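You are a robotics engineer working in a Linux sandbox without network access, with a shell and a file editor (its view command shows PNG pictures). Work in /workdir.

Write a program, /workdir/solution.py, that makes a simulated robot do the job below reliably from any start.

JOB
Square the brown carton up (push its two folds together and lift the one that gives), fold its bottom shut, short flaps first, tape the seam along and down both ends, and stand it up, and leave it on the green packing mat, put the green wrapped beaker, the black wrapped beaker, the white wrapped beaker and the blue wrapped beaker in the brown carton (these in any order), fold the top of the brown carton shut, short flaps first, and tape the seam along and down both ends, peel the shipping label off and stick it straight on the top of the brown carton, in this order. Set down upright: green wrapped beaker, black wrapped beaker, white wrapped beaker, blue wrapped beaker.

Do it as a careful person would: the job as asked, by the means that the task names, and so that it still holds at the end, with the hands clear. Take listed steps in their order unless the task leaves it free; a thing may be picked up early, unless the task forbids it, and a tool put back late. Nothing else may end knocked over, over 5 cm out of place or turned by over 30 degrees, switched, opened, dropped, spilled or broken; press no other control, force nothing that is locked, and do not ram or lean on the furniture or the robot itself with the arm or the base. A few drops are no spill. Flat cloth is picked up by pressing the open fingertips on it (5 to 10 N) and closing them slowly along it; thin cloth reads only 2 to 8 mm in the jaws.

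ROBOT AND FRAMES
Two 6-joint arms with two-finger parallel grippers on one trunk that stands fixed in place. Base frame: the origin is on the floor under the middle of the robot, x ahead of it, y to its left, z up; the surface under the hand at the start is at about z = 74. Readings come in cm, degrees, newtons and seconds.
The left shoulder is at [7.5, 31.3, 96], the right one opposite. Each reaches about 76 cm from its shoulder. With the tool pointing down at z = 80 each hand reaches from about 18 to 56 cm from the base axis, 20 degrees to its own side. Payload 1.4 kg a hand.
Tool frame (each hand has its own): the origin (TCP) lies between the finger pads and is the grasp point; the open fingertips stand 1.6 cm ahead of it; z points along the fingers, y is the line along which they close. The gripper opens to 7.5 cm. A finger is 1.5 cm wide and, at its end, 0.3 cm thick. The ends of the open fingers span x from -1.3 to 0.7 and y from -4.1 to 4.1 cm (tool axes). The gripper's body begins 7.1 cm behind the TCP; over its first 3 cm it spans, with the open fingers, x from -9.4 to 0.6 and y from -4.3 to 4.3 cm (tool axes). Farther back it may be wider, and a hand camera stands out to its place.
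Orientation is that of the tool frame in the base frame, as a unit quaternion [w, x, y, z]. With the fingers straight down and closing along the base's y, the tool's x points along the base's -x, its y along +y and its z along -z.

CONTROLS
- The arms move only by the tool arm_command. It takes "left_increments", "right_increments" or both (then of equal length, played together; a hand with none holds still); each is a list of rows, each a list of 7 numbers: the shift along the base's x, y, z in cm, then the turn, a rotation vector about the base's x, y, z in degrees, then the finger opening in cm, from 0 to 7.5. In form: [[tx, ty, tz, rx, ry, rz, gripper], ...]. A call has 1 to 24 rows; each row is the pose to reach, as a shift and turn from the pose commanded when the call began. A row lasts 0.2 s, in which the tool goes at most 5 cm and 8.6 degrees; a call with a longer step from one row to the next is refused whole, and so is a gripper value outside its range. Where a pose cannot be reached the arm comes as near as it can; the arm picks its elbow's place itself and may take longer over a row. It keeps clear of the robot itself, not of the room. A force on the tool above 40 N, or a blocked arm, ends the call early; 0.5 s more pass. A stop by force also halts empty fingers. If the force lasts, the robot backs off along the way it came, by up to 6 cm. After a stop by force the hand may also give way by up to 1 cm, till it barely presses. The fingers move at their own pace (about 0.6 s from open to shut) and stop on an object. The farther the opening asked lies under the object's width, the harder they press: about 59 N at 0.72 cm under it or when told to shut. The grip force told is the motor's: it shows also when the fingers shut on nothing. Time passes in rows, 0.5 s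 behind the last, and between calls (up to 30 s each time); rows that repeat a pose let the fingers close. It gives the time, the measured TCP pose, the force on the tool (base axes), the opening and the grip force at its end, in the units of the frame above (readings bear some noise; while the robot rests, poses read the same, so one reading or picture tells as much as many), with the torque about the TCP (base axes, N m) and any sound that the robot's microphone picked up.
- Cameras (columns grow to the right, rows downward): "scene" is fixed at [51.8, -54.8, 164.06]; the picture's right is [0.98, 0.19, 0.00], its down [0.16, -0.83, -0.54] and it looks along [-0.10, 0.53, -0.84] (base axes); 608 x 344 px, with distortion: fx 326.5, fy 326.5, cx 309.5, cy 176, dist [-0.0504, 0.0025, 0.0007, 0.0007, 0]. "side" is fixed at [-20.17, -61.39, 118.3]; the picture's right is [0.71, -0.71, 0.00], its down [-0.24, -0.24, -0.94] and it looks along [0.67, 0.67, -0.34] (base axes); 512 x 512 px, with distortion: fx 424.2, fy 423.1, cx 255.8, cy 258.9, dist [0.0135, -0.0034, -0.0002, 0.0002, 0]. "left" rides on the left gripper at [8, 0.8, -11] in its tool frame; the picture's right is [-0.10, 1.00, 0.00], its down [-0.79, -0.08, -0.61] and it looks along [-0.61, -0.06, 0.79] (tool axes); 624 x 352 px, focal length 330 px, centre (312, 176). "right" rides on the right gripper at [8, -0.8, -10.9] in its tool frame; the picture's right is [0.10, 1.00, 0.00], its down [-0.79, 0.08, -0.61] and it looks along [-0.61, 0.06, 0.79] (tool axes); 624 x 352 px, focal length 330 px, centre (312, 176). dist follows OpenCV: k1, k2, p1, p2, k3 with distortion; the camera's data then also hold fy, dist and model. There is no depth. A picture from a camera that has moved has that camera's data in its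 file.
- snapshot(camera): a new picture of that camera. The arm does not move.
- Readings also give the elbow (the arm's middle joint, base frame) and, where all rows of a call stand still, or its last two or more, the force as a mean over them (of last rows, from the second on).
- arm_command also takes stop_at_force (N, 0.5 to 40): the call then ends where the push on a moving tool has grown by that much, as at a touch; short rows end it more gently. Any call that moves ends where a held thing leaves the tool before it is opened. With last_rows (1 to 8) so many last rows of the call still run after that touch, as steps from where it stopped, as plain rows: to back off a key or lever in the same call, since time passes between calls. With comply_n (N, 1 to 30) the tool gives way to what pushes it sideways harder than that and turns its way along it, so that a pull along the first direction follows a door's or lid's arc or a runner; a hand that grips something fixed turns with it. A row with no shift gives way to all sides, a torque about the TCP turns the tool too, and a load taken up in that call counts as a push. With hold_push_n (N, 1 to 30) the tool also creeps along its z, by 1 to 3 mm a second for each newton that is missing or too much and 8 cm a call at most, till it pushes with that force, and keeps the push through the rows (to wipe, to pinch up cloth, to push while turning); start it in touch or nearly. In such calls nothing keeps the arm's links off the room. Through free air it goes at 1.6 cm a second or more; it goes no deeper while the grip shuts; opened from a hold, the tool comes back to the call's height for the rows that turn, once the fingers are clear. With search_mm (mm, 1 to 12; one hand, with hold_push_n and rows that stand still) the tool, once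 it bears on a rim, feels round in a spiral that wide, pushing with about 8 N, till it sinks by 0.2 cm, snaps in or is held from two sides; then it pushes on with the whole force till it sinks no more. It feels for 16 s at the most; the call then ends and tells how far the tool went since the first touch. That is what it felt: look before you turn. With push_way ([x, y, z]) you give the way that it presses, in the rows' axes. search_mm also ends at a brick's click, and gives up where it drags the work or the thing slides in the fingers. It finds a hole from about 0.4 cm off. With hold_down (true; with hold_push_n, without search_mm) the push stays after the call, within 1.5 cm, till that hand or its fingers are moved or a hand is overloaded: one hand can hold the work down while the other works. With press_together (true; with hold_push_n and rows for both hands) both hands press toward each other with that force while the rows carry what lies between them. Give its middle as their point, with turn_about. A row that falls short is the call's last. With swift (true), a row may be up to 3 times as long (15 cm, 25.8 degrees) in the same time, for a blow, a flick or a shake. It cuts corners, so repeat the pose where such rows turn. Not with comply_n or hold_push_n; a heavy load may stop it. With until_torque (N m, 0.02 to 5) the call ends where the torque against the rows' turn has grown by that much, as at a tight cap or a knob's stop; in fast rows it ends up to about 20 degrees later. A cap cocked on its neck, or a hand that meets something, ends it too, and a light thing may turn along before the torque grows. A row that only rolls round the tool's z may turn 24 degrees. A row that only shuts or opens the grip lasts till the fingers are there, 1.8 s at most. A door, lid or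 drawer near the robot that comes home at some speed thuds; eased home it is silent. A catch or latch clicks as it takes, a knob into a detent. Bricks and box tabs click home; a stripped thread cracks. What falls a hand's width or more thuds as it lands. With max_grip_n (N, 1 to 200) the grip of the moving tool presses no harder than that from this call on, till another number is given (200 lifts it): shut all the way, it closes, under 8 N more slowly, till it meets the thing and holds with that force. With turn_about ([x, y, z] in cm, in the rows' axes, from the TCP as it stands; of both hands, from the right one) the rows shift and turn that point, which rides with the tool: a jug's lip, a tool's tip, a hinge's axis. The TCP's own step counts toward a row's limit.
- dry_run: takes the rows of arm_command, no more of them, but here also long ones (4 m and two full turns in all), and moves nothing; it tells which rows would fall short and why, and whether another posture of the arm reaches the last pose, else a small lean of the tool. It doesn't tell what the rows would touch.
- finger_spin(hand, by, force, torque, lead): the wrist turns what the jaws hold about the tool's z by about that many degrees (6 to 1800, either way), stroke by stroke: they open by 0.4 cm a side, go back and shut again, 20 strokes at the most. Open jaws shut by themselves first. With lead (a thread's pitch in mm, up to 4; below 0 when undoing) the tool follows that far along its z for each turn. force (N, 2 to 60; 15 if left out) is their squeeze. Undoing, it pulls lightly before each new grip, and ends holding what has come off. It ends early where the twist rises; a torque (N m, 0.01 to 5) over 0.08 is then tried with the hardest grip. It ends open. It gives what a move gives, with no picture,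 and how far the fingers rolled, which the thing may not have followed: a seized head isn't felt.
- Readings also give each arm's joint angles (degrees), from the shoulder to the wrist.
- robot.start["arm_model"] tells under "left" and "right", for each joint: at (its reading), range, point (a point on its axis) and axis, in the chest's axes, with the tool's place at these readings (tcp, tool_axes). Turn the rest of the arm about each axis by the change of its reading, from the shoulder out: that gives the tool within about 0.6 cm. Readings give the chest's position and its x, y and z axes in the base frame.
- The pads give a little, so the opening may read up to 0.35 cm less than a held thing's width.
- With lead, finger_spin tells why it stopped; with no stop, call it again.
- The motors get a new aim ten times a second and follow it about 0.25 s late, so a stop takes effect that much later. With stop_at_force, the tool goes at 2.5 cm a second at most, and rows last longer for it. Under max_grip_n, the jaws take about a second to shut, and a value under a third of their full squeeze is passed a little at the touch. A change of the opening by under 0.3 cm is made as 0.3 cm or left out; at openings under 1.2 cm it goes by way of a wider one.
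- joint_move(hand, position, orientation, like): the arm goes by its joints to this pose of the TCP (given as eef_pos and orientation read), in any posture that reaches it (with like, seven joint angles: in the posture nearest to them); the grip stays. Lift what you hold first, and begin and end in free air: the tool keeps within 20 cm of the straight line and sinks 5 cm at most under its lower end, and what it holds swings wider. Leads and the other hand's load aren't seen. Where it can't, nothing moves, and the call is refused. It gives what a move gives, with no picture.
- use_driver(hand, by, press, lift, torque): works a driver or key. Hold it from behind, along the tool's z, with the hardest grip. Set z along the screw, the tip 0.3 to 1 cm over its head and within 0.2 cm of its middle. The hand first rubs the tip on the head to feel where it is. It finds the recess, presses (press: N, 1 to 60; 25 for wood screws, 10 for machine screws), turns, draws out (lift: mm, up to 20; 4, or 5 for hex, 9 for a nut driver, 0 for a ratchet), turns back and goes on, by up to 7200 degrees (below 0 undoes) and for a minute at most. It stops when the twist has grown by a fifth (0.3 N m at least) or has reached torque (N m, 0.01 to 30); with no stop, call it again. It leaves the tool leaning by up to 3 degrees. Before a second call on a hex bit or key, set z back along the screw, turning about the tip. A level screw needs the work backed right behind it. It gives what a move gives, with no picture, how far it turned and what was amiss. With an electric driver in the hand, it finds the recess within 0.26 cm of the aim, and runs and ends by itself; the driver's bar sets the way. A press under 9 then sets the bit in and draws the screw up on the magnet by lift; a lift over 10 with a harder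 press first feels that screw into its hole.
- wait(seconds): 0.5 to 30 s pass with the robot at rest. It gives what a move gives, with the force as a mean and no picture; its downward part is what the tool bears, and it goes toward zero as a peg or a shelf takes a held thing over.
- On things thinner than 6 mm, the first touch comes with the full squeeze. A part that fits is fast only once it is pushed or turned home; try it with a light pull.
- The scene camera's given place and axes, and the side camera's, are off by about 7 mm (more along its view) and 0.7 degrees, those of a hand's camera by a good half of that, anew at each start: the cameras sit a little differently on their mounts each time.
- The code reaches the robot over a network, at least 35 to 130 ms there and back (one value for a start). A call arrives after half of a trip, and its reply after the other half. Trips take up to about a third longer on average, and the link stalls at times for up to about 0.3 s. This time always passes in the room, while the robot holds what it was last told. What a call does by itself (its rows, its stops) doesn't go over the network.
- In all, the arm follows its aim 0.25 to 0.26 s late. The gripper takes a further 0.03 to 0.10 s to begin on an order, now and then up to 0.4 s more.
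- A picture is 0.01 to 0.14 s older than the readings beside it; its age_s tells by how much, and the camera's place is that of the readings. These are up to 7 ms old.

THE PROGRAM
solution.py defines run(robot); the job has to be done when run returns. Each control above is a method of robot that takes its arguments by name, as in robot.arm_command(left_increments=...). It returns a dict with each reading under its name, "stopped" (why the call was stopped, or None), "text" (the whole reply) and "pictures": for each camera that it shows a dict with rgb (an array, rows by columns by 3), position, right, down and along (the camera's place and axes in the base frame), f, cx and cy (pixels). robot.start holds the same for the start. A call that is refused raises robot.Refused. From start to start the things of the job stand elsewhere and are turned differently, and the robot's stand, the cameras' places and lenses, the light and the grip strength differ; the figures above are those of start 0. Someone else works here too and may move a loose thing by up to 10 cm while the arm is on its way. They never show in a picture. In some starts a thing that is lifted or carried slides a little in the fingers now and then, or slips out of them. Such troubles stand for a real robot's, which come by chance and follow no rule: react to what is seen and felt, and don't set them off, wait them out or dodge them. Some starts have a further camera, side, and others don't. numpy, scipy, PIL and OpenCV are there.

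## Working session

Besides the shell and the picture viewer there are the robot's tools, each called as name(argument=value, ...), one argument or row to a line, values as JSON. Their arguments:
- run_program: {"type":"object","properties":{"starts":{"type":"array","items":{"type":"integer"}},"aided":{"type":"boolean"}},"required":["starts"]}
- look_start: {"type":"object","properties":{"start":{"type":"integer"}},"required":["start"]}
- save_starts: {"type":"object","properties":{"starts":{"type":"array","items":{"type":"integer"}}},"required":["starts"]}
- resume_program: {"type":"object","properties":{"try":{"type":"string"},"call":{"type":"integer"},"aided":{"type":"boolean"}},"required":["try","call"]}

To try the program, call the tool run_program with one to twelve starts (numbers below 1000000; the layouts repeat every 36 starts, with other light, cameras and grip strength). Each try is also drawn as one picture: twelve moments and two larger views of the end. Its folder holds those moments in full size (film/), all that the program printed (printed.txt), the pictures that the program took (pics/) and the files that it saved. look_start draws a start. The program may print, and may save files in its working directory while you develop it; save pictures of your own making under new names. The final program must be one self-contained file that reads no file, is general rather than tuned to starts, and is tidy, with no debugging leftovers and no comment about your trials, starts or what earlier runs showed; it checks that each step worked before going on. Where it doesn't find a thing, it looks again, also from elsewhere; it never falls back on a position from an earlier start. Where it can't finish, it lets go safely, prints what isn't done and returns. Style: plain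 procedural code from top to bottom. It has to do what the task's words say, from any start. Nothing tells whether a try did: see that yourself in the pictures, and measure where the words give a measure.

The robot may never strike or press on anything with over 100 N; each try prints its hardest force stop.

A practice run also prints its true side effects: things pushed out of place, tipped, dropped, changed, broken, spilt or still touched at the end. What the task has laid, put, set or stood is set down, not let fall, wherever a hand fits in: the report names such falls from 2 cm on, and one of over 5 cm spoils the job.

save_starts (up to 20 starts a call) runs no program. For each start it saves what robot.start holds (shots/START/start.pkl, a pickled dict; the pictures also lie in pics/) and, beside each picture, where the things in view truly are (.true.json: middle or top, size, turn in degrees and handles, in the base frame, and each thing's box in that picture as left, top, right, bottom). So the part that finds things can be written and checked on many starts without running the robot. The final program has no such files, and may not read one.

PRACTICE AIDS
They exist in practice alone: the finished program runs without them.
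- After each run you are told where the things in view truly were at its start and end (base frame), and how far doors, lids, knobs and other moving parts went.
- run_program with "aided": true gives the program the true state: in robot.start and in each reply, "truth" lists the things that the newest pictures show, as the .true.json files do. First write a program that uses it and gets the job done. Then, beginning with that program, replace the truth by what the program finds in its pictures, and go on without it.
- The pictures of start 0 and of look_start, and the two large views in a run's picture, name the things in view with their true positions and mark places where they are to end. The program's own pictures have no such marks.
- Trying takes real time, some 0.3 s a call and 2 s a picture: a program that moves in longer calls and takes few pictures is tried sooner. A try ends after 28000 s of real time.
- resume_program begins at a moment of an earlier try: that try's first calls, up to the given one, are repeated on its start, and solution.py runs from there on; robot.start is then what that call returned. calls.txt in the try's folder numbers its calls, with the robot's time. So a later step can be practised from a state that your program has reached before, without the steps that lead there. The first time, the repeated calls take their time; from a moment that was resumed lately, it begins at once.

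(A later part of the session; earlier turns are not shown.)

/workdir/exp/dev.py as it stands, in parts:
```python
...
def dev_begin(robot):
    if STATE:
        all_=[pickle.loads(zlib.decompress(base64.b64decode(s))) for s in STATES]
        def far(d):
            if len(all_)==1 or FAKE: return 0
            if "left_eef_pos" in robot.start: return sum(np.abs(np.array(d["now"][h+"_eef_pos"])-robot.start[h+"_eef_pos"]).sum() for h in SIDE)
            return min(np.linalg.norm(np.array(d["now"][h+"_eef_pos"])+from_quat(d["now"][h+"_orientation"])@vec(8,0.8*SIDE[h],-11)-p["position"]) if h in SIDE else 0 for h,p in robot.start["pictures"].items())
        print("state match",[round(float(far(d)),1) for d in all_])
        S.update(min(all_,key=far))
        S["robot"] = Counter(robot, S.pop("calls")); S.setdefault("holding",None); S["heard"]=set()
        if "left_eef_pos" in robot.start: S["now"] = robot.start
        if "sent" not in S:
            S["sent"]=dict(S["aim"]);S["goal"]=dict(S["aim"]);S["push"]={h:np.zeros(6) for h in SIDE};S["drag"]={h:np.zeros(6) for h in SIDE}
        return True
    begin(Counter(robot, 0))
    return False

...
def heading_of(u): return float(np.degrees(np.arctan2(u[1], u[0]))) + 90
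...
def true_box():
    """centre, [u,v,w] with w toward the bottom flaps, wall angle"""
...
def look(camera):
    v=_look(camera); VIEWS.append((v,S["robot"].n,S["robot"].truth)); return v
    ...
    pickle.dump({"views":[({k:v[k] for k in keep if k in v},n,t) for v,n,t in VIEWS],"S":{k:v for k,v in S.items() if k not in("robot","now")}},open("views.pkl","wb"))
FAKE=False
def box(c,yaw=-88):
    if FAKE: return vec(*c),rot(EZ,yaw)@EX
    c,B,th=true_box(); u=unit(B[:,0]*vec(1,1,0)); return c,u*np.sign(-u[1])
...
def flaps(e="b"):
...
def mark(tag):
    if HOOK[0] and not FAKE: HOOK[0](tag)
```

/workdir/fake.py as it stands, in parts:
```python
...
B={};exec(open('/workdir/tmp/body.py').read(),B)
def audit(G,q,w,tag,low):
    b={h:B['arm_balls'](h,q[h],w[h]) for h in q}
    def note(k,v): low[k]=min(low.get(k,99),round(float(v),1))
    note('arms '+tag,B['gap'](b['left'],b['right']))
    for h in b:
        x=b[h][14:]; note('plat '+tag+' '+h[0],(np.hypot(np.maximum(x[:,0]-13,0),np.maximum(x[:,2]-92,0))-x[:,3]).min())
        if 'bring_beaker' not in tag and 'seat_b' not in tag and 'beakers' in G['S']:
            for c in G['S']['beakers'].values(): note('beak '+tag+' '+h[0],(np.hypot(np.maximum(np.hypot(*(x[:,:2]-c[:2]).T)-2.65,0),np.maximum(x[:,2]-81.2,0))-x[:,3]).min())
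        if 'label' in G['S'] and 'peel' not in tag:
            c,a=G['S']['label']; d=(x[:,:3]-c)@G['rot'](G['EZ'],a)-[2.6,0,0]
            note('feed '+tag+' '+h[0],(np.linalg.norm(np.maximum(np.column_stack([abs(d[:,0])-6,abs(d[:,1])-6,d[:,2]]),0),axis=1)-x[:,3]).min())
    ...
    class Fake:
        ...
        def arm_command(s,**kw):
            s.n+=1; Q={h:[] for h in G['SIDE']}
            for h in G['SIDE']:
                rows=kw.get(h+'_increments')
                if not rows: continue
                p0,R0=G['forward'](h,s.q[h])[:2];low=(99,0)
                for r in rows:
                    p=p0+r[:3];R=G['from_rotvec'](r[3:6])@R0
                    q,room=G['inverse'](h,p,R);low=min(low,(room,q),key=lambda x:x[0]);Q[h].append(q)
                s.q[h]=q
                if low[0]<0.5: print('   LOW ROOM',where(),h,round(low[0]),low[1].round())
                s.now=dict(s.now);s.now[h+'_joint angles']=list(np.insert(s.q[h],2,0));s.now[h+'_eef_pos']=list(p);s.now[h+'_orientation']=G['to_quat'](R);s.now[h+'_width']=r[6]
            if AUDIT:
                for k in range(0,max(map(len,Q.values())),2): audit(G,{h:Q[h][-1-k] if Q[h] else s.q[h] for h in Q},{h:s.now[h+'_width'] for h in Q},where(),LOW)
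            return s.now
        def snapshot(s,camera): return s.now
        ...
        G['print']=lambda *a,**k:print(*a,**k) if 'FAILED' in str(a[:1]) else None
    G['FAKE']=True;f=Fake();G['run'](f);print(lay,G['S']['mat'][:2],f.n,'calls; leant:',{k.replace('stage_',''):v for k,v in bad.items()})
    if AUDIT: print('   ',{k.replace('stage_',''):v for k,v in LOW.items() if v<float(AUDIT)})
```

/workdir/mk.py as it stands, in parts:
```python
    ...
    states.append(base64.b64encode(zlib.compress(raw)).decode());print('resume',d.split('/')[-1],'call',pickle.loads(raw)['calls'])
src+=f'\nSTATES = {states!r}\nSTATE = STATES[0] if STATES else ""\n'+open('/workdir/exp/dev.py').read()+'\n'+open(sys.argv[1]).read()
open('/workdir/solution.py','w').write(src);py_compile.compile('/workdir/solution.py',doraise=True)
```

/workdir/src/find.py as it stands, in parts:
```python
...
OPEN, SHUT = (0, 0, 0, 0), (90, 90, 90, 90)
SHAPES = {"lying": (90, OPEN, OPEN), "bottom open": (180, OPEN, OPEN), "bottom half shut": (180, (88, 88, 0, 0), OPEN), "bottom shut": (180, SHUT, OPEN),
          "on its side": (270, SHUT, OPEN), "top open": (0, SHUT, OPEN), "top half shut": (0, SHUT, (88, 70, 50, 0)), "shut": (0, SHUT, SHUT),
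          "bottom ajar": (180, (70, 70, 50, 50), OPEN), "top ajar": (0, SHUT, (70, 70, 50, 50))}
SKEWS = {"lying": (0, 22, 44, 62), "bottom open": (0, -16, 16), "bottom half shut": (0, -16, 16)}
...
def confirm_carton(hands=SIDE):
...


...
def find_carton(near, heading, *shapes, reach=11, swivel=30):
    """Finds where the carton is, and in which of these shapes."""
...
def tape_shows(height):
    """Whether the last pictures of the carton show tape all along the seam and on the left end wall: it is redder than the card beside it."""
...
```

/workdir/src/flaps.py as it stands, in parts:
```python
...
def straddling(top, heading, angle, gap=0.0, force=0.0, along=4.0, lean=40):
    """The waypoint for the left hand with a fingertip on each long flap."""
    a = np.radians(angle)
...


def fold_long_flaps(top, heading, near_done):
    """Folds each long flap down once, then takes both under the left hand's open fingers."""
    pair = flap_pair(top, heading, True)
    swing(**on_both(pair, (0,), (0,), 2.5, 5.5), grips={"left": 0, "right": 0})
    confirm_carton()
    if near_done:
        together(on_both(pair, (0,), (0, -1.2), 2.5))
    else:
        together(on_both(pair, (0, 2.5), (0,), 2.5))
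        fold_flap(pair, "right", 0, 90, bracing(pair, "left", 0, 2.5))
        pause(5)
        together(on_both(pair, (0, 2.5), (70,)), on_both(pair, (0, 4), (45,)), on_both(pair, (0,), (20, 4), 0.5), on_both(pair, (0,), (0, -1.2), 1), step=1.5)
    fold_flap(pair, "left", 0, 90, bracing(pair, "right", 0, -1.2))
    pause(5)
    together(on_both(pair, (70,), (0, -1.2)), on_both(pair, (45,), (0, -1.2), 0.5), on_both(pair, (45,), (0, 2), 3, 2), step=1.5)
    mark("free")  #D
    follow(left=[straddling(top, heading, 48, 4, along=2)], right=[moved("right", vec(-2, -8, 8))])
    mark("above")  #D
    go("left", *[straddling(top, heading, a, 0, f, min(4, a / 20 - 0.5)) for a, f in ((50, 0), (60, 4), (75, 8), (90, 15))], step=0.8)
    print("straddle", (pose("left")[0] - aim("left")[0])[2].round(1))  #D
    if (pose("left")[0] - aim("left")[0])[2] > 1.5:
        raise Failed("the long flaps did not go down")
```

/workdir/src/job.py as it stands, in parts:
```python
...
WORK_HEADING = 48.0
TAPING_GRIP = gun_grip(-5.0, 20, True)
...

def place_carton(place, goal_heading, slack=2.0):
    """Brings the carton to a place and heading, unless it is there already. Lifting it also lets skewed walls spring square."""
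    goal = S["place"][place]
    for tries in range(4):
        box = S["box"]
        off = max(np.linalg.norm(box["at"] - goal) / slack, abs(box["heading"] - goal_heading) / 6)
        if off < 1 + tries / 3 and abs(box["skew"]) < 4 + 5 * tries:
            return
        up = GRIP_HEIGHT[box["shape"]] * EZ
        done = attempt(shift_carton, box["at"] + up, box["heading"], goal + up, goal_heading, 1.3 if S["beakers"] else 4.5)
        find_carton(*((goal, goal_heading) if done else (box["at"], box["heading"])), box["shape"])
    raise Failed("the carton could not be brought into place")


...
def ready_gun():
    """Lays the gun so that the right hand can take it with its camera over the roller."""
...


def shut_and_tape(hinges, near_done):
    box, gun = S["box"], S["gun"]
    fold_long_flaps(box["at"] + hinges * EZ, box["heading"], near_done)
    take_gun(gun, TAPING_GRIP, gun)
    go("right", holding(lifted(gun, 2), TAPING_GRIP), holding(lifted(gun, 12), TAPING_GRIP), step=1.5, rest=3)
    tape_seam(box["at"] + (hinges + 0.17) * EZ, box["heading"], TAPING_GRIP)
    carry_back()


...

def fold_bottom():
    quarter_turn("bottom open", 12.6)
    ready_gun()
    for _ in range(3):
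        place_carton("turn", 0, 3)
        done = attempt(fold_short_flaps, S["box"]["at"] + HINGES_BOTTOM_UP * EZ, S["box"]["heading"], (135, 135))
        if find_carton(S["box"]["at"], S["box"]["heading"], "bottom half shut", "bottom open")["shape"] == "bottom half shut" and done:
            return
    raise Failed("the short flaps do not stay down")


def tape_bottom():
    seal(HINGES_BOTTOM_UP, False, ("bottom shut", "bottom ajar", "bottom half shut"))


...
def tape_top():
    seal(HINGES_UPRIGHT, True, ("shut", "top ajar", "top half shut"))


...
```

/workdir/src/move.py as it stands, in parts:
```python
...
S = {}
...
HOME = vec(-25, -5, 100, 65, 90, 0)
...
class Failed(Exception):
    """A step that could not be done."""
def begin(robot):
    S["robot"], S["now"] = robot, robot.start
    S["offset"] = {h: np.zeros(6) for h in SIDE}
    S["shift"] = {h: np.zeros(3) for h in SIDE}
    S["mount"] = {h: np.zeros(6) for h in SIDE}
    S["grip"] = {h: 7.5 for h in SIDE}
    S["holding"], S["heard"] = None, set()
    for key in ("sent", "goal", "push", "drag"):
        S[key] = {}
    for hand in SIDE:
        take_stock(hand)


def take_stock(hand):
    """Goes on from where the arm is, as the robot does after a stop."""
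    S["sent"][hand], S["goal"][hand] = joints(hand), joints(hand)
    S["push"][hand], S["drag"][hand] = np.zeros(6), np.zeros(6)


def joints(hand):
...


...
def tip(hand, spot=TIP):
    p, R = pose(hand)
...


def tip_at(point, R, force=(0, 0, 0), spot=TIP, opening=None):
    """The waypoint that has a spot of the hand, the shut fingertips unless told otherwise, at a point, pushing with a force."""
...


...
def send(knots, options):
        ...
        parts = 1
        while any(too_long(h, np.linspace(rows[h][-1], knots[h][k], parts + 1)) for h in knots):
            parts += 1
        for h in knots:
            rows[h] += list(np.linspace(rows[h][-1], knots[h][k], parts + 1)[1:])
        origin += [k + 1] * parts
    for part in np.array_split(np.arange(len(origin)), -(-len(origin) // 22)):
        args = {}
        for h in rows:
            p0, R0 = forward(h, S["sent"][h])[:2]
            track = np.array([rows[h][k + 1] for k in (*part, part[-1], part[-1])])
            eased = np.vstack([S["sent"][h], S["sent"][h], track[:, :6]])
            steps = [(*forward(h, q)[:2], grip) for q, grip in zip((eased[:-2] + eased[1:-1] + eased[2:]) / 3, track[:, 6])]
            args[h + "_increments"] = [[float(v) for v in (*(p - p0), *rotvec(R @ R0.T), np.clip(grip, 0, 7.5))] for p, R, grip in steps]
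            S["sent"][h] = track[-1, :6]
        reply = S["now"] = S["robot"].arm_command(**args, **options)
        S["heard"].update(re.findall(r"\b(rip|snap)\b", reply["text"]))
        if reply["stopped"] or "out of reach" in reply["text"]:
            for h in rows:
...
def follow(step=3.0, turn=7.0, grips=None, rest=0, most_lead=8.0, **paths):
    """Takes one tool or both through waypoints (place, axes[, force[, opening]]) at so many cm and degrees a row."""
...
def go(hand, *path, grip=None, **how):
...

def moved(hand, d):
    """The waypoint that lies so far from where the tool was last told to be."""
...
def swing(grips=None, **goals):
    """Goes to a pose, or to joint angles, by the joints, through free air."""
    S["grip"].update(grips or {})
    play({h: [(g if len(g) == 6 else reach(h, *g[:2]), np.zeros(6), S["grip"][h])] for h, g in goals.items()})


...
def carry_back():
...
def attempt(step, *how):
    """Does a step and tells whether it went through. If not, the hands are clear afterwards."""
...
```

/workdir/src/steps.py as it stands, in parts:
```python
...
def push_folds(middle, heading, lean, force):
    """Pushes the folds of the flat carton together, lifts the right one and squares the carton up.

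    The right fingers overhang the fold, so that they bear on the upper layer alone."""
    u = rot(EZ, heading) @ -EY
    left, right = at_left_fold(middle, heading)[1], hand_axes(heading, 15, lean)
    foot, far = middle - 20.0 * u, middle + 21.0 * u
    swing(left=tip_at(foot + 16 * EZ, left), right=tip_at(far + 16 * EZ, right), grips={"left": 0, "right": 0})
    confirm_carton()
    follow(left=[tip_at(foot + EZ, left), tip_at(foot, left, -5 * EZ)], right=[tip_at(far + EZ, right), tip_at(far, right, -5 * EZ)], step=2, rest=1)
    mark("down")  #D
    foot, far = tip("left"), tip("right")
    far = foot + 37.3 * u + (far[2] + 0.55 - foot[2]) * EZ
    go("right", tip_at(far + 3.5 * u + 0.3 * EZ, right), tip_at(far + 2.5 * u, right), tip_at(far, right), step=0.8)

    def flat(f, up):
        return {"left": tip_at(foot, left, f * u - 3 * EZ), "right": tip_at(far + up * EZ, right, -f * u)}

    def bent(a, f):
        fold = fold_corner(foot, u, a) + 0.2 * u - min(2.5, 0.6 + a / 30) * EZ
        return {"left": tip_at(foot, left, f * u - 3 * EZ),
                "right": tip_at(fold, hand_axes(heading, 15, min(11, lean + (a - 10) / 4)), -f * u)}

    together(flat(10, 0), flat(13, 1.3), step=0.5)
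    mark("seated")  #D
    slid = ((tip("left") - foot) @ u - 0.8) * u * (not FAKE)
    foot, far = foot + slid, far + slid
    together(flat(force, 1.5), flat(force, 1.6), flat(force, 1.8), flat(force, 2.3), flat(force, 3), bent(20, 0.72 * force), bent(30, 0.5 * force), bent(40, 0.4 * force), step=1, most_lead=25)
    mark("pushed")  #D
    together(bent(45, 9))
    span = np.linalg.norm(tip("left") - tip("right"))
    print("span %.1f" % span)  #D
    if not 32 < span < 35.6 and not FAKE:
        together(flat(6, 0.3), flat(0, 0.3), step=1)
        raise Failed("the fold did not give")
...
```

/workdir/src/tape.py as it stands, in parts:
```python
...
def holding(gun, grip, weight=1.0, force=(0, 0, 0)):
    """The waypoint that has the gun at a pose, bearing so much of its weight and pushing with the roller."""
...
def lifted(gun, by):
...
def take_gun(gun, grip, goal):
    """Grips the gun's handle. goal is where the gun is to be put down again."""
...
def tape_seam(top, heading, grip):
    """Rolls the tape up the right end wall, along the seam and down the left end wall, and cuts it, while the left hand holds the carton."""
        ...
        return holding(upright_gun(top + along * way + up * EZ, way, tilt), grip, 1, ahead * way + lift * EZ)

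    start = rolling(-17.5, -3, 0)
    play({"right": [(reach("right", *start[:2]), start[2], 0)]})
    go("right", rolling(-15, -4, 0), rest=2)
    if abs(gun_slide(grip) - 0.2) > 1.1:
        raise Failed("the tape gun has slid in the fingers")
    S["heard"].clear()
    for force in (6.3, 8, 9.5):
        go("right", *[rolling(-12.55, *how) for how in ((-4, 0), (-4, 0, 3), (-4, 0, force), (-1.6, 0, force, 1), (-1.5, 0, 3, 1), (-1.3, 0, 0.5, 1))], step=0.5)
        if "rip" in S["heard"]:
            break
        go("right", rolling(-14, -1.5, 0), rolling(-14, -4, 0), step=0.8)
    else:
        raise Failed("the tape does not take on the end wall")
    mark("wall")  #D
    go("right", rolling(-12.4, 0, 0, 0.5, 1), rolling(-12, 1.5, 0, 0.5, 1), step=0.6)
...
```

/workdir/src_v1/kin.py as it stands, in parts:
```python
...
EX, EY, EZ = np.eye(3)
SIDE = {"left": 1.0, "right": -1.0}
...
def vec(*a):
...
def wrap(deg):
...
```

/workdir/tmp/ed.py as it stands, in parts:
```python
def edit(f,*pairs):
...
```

```bash
cd /workdir && python3 - <<'E'
exec(open('tmp/ed.py').read())
edit('src/move.py',('''S["holding"], S["heard"] = None, set()
    for key in ("sent", "goal", "push", "drag"):
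        S[key] = {}
''','''S["sent"] = {h: joints(h) for h in SIDE}
    S["holding"], S["heard"], S["unsure"] = None, set(), set()
    for key in ("goal", "push", "drag"):
        S[key] = {}
'''),('''    """Goes on from where the arm is, as the robot does after a stop."""
    S["sent"][hand], S["goal"][hand] = joints(hand), joints(hand)
    S["push"][hand], S["drag"][hand] = np.zeros(6), np.zeros(6)
''','''    """Plans on from where the arm is, with no push."""
    S["goal"][hand], S["push"][hand], S["drag"][hand] = joints(hand), np.zeros(6), np.zeros(6)
'''),('''            for h in rows:
                S["sent"][h] = joints(h)
''','''            S["sent"].update({h: joints(h) for h in rows})
            S["unsure"].update(SIDE)
'''),('''                for h in rows:
                    take_stock(h)
''',''),('''    """Goes to a pose, or to joint angles, by the joints, through free air."""
    S["grip"].update(grips or {})
''','''    """Goes to a pose, or to joint angles, by the joints, through free air. After a stop, the arm is first told to be just where it is."""
    for hand in sorted(S["unsure"].intersection(goals)):
        now, S["sent"][hand] = S["now"], joints(hand)
        S["now"] = S["robot"].joint_move(hand=hand, position=now[hand + "_eef_pos"], orientation=now[hand + "_orientation"], like=now[hand + "_joint angles"])
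        S["unsure"].remove(hand)
    S["grip"].update(grips or {})
'''))
edit('src/steps.py',('foot, far = middle - 20.0 * u, middle + 21.0 * u','foot, far = middle - 20.0 * u, middle + 21.8 * u'),
('''    foot, far = tip("left"), tip("right")
    far = foot + 37.3 * u + (far[2] + 0.55 - foot[2]) * EZ
    go("right", tip_at(far + 3.5 * u + 0.3 * EZ, right), tip_at(far + 2.5 * u, right), tip_at(far, right), step=0.8)
''','''    foot[2], far[2] = tip("left")[2], tip("right")[2] + 0.55
    follow(left=[tip_at(foot + 1.7 * u, left, 2 * u - 3 * EZ)], right=[tip_at(far + 0.3 * EZ, right)], step=0.5, rest=2)
    mark("touched")  #D
    foot = tip("left")
    far = foot + 36.9 * u + (far[2] - foot[2]) * EZ
    go("right", tip_at(far + 2.5 * u, right), tip_at(far, right), step=0.8)
    mark("swept")  #D
'''),('''    slid = ((tip("left") - foot) @ u - 0.8) * u * (not FAKE)
''','''    if tip("left")[2] > foot[2] + 1.3 and not FAKE:
        raise Failed("the left fingers slid over the fold")
    slid = ((tip("left") - foot) @ u - 0.8) * u * (not FAKE)
'''))
edit('src/flaps.py',('"""Folds each long flap down once, then takes both under the left hand\'s open fingers."""','"""Folds each long flap down once, so that both stay half shut."""'),
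(('''    follow(left=[straddling(top, heading, 48, 4, along=2)], right=[moved''','''    go("left", *[straddling'''),'''    follow(left=[moved("left", 10 * EZ)], right=[moved("right", vec(-2, -8, 12))])


def hold_long_flaps(top, heading):
    """Presses both half shut long flaps down with the left hand's open fingers."""
    swing(left=straddling(top, heading, 48, 9, along=2), right=HOME, grips={"left": 7.2})
    confirm_carton(["left"])
    go("left", straddling(top, heading, 48, 4, along=2))
'''))
edit('src/tape.py',('for force in (6.3, 8, 9.5):','for force in (6.3, 7.5):'))
edit('src/find.py',('''SHAPES = {''','''HALF_SHUT = (88, 88, 52, 52)
SHAPES = {'''),('(180, (70, 70, 50, 50), OPEN)','(180, HALF_SHUT, OPEN)'),('(0, SHUT, (70, 70, 50, 50))','(0, SHUT, HALF_SHUT)'))
edit('src/job.py',(('def shut_and_tape(','def fold_bottom('),'''def hold_and_tape(hinges):
    box, gun = S["box"], S["gun"]
    hold_long_flaps(box["at"] + hinges * EZ, box["heading"])
    if DEBUG: look("scene"); print("held", (true_box()[0] - box["at"])[:2].round(1), round(wrap(2 * (heading_of(true_box()[1][:, 0]) - box["heading"])) / 2), end=" ")  #D
    take_gun(gun, TAPING_GRIP, gun)
    go("right", holding(lifted(gun, 2), TAPING_GRIP), holding(lifted(gun, 12), TAPING_GRIP), step=1.5, rest=3)
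    tape_seam(box["at"] + (hinges + 0.17) * EZ, box["heading"], TAPING_GRIP)
    carry_back()


def seal(hinges, near_done, ajar, shut):
    """Folds the long flaps and tapes them, till the carton is seen with tape on its seam and ends."""
    for _ in range(3):
        place_carton("work", WORK_HEADING)
        folded = attempt(fold_long_flaps, S["box"]["at"] + hinges * EZ, S["box"]["heading"], near_done)
        if find_carton(S["box"]["at"], S["box"]["heading"], ajar, S["box"]["shape"])["shape"] == ajar and folded:
            break
    for _ in range(4):
        ready_gun()
        place_carton("work", WORK_HEADING, 2.5, 4.5)
        attempt(hold_and_tape, hinges)
        find_carton(S["box"]["at"], S["box"]["heading"], shut, ajar)
        if tape_shows(hinges + 0.17):
            S["box"]["shape"] = shut
            return
    raise Failed("the tape does not hold the seam and both ends")


'''),('def place_carton(place, goal_heading, slack=2.0):','def place_carton(place, goal_heading, slack=2.0, swivel=6.0):'),('abs(box["heading"] - goal_heading) / 6)','abs(box["heading"] - goal_heading) / swivel)'),
('("bottom shut", "bottom ajar", "bottom half shut")','"bottom ajar", "bottom shut"'),('("shut", "top ajar", "top half shut")','"top ajar", "shut"'))
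edit('exp/dev.py',('FAKE=False\n','FAKE=False\nDEBUG=True\n'),('S["heard"]=set()','S["heard"]=set(); S.setdefault("unsure",set())'))
edit('fake.py',("G['FAKE']=True;","G['FAKE']=True;G['DEBUG']=False;"),("    note('arms '+tag","""    H=G['S'].get('holding')
    if H and H['name']=='tape gun' and ('tape_seam' in tag or 'carry_back' in tag) and CALLER[0] in('play','swing') and 'box' in G['S']:
        p,R=G['forward']('right',q['right'])[:2]; gp,gR=G['TAPING_GRIP']; A=R@gR.T; c=p-A@gp; bx=G['S']['box']; hi=17.9 if 'bottom' in tag else 10.5
        balls=[(*(c+A@np.array(x[:3])),x[3]) for x in [(14.1,-4.8,z,1.3) for z in(-2,2)]+[(3.7+4*np.cos(a),1+4*np.sin(a),z,1.6) for a in np.arange(0,6.2,0.8) for z in(-1.5,1.5)]]
        note('gunbox '+tag,G['gap_to'](balls,[(bx['at']+hi*G['EZ'],bx['heading'],(7.9,11.4),0)])-1); note('guntab '+tag,min(b[2]-b[3] for b in balls)-74.2-2)
    note('arms '+tag"""),("def audit(","CALLER=['']\ndef audit("),("            if AUDIT:\n","            if AUDIT:\n                import traceback; nm=[f.name for f in traceback.extract_stack()]; CALLER[0]='go' if 'follow' in nm else 'play'\n"))
E
python3 mk.py exp/all.py && AUDIT=1.2 python3 fake.py 15 29 13 20
```

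```text
15 [ 37.5 -15. ] 394 calls; leant: {'look_round/fb/inspect l': 10, 'look_round/fc/inspect r': 12, 'tape_bottom/seal/place_carton/shift_carton r': 13, 'tape_bottom/seal/fold_long_flaps l': 13, 'stand_up/place_carton/shift_carton r': 13, 'fill/seat_beaker r': 12, 'tape_top/seal/place_carton/shift_carton r': 10, 'tape_top/seal/fold_long_flaps l': 9, 'tidy_up/place_carton/shift_carton r': 9}
    {'feed square_up/push_folds l': 0.5, 'gunbox tape_bottom/seal/hold_and_tape/tape_seam': -2.3, 'gunbox tape_top/seal/hold_and_tape/tape_seam': -1.7, 'plat tape_top/seal/hold_and_tape/tape_seam r': -0.0}
29 [ 37.5 -10. ] 377 calls; leant: {'look_round/fb/inspect l': 10, 'tape_bottom/seal/place_carton/shift_carton r': 13, 'tape_bottom/seal/fold_long_flaps l': 13, 'stand_up/place_carton/shift_carton r': 13, 'fill/seat_beaker r': 12, 'tape_top/seal/place_carton/shift_carton r': 10, 'tape_top/seal/fold_long_flaps l': 9, 'tidy_up/place_carton/shift_carton r': 9}
    {'gunbox tape_bottom/seal/hold_and_tape/tape_seam': -2.3, 'gunbox tape_top/seal/hold_and_tape/tape_seam': -1.7, 'plat tape_top/seal/hold_and_tape/tape_seam r': -0.0}
13 [ 47.5 -15. ] 374 calls; leant: {'look_round/fb/inspect l': 10, 'tape_bottom/seal/place_carton/shift_carton r': 14, 'tape_bottom/seal/fold_long_flaps l': 12, 'stand_up/place_carton/shift_carton r': 14, 'fill/seat_beaker r': 12, 'tape_top/seal/place_carton/shift_carton r': 11, 'tape_top/seal/fold_long_flaps l': 9, 'tidy_up/place_carton/shift_carton r': 10}
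    {'gunbox tape_bottom/seal/hold_and_tape/tape_seam': -2.3, 'gunbox tape_top/seal/hold_and_tape/tape_seam': -1.8}
20 [ 42.5 -25. ] 386 calls; leant: {'look_round/fb/inspect l': 10, 'tape_bottom/seal/place_carton/shift_carton r': 13, 'tape_bottom/seal/fold_long_flaps l': 11, 'tape_bottom/seal/hold_and_tape/hold_long_flaps l': 9, 'stand_up/place_carton/shift_carton r': 13, 'fill/seat_beaker r': 8, 'tape_top/seal/place_carton/shift_carton r': 12, 'tape_top/seal/fold_long_flaps l': 8, 'tidy_up/place_carton/shift_carton r': 11}
    {'gunbox tape_bottom/seal/hold_and_tape/tape_seam': -2.3, 'gunbox tape_top/seal/hold_and_tape/tape_seam': -1.8}
```

```bash
cd /workdir && cat src/ORDER && wc -l src/*.py && cat src/tape.py
```

```text
kin const move see calib match find steps flaps tape beakers label job
   85 src/beakers.py
  175 src/calib.py
   10 src/const.py
  156 src/find.py
  175 src/flaps.py
  244 src/job.py
   91 src/kin.py
   63 src/label.py
  190 src/match.py
  318 src/move.py
  116 src/see.py
  176 src/steps.py
  108 src/tape.py
 1907 total


# ---------------------------------------------------------------- the tape gun

GUN_Z = 76.9
ROLLER = vec(14.1, -4.8, 0)
GUN_MASS_AT = vec(2.0, 0, 0)
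GUN_WEIGHT = 4.2


def gun_grip(along, lean, backward):
    """The tool's pose in the gun's frame, with the pads on the handle; backward has the camera on the roller's side."""
    return vec(along, -1.65, 0), frame(rot(EY, -lean) @ -EZ, EX if backward else -EX)


def holding(gun, grip, weight=1.0, force=(0, 0, 0)):
    """The waypoint that has the gun at a pose, bearing so much of its weight and pushing with the roller."""
    centre, axes = gun
    load = weight * GUN_WEIGHT * EZ
    torque = np.cross(axes @ (GUN_MASS_AT - grip[0]), load) + np.cross(axes @ (ROLLER - grip[0]), force)
    return centre + axes @ grip[0], axes @ grip[1], np.append(load + force, torque / 100)


def lifted(gun, by):
    return gun[0] + by * EZ, gun[1]


def take_gun(gun, grip, goal):
    """Grips the gun's handle. goal is where the gun is to be put down again."""
    p, R, _ = holding(gun, grip)
    swing(right=(p - 9 * R[:, 2] + 3 * EZ, R), grips={"right": 5.5})
    confirm("tape gun", ["right"], gun_model(), gun[0], rotvec(gun[1])[2])
    go("right", (p - 4 * R[:, 2], R), (p, R), step=1.5)
    S["holding"] = {"name": "tape gun", "hand": "right", "rest": holding(goal, grip), "opening": 5.5, "width": (1.5, 2.9)}
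    grip_it(200)


def turn_gun(gun, goal):
    lean = best_lean("right", lambda a: [holding(g, gun_grip(-5.5, a, False)) for g in (gun, goal)], 12, 12, 40)
    grip = gun_grip(-5.5, lean, False)
    take_gun(gun, grip, goal)
    go("right", holding(lifted(gun, 1.2), grip), holding(lifted(goal, 1.2), grip), step=1.5, turn=5)
    put_down()


def upright_gun(roller, way, tilt):
    """The gun's pose with its roller at a point, rolling along a way, the handle ahead by an angle."""
    axes = np.column_stack([-EZ, -way, np.cross(EZ, way)]) @ rot(EZ, tilt)
    return roller - axes @ ROLLER, axes


def pinning(top, heading, force, gap=0.0, along=0.0):
    """The waypoint with the left hand's shut fingertips on the far long flap, clear of the gun's way."""
    p = top + rot(EZ, heading) @ vec(5.8, along, 0) + gap * EZ
    return tip_at(p, hand_axes(azimuth("left", p), 46, -34), -force * EZ, opening=0)


def tape_seam(top, heading, grip):
    """Rolls the tape up the right end wall, along the seam and down the left end wall, and cuts it, while the left hand holds the carton."""
    way = rot(EZ, heading) @ EY

    def rolling(along, up, tilt, ahead=0.0, lift=0.0):
        return holding(upright_gun(top + along * way + up * EZ, way, tilt), grip, 1, ahead * way + lift * EZ)

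    start = rolling(-17.5, -3, 0)
    play({"right": [(reach("right", *start[:2]), start[2], 0)]})
    go("right", rolling(-15, -4, 0), rest=2)
    if abs(gun_slide(grip) - 0.2) > 1.1:
        raise Failed("the tape gun has slid in the fingers")
    S["heard"].clear()
    for force in (6.3, 7.5):
        go("right", *[rolling(-12.55, *how) for how in ((-4, 0), (-4, 0, 3), (-4, 0, force), (-1.6, 0, force, 1), (-1.5, 0, 3, 1), (-1.3, 0, 0.5, 1))], step=0.5)
        if "rip" in S["heard"]:
            break
        go("right", rolling(-14, -1.5, 0), rolling(-14, -4, 0), step=0.8)
    else:
        raise Failed("the tape does not take on the end wall")
    mark("wall")  #D
    go("right", rolling(-12.4, 0, 0, 0.5, 1), rolling(-12, 1.5, 0, 0.5, 1), step=0.6)
    mark("corner")  #D
    go("right", rolling(-10.3, 1.6, 2, 1), step=0.6)
    go("right", rolling(-10.3, 1.2, 2, 0.5, -1), rolling(-10.3, 1.2, 2, 0.5, -6), step=0.6)
    mark("pressed")  #D
    go("right", rolling(-2.3, 1.2, 2, 0.7, -7), step=0.8)
    mark("half")  #D
    go("left", straddling(top, heading, 90), straddling(top, heading, 90, 2), pinning(top, heading, 0, 3, 3), pinning(top, heading, 0, 1.5), step=1.5)
    go("left", pinning(top, heading, 0), pinning(top, heading, 15), step=0.8)
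    mark("pinned")  #D
    go("right", rolling(9.8, 1.2, 54, 0.7, -7), rolling(10.1, 1.2, 56, 0.5, -4), step=0.8, turn=3)
    mark("end")  #D
    go("right", rolling(10.3, 1.2, 56, 0.3, -0.5), rolling(11.5, 1.3, 56, 0.3), rolling(12.8, 0.8, 56, 0.3), step=0.5)
    mark("out")  #D
    go("right", rolling(12.8, 0, 56), rolling(12.6, -0.6, 56), step=0.5)
    mark("over")  #D
    go("right", rolling(12.55, -0.7, 56, -3), rolling(12.55, -0.8, 56, -6.5), step=0.6)
    mark("wall")  #D
    go("right", rolling(12.55, -4.2, 56, -6.5, -1), step=0.5)
    mark("down")  #D
    S["heard"].clear()
    for tilt in (44, 38, 32, 26):
        go("right", rolling(12.55, -4.2, tilt, -5, -0.5), step=0.6, turn=3)
        mark("tilt")  #D
        if "snap" in S["heard"]:
            break
    go("right", rolling(13, -4.2, tilt), rolling(15, -3.7, 38), step=1)
    go("left", pinning(top, heading, 0), pinning(top, heading, 0, 8))
    swing(left=HOME)
    go("right", rolling(15, 4, 30), rolling(6, 6, 15), rolling(-16, 6, 0))
```

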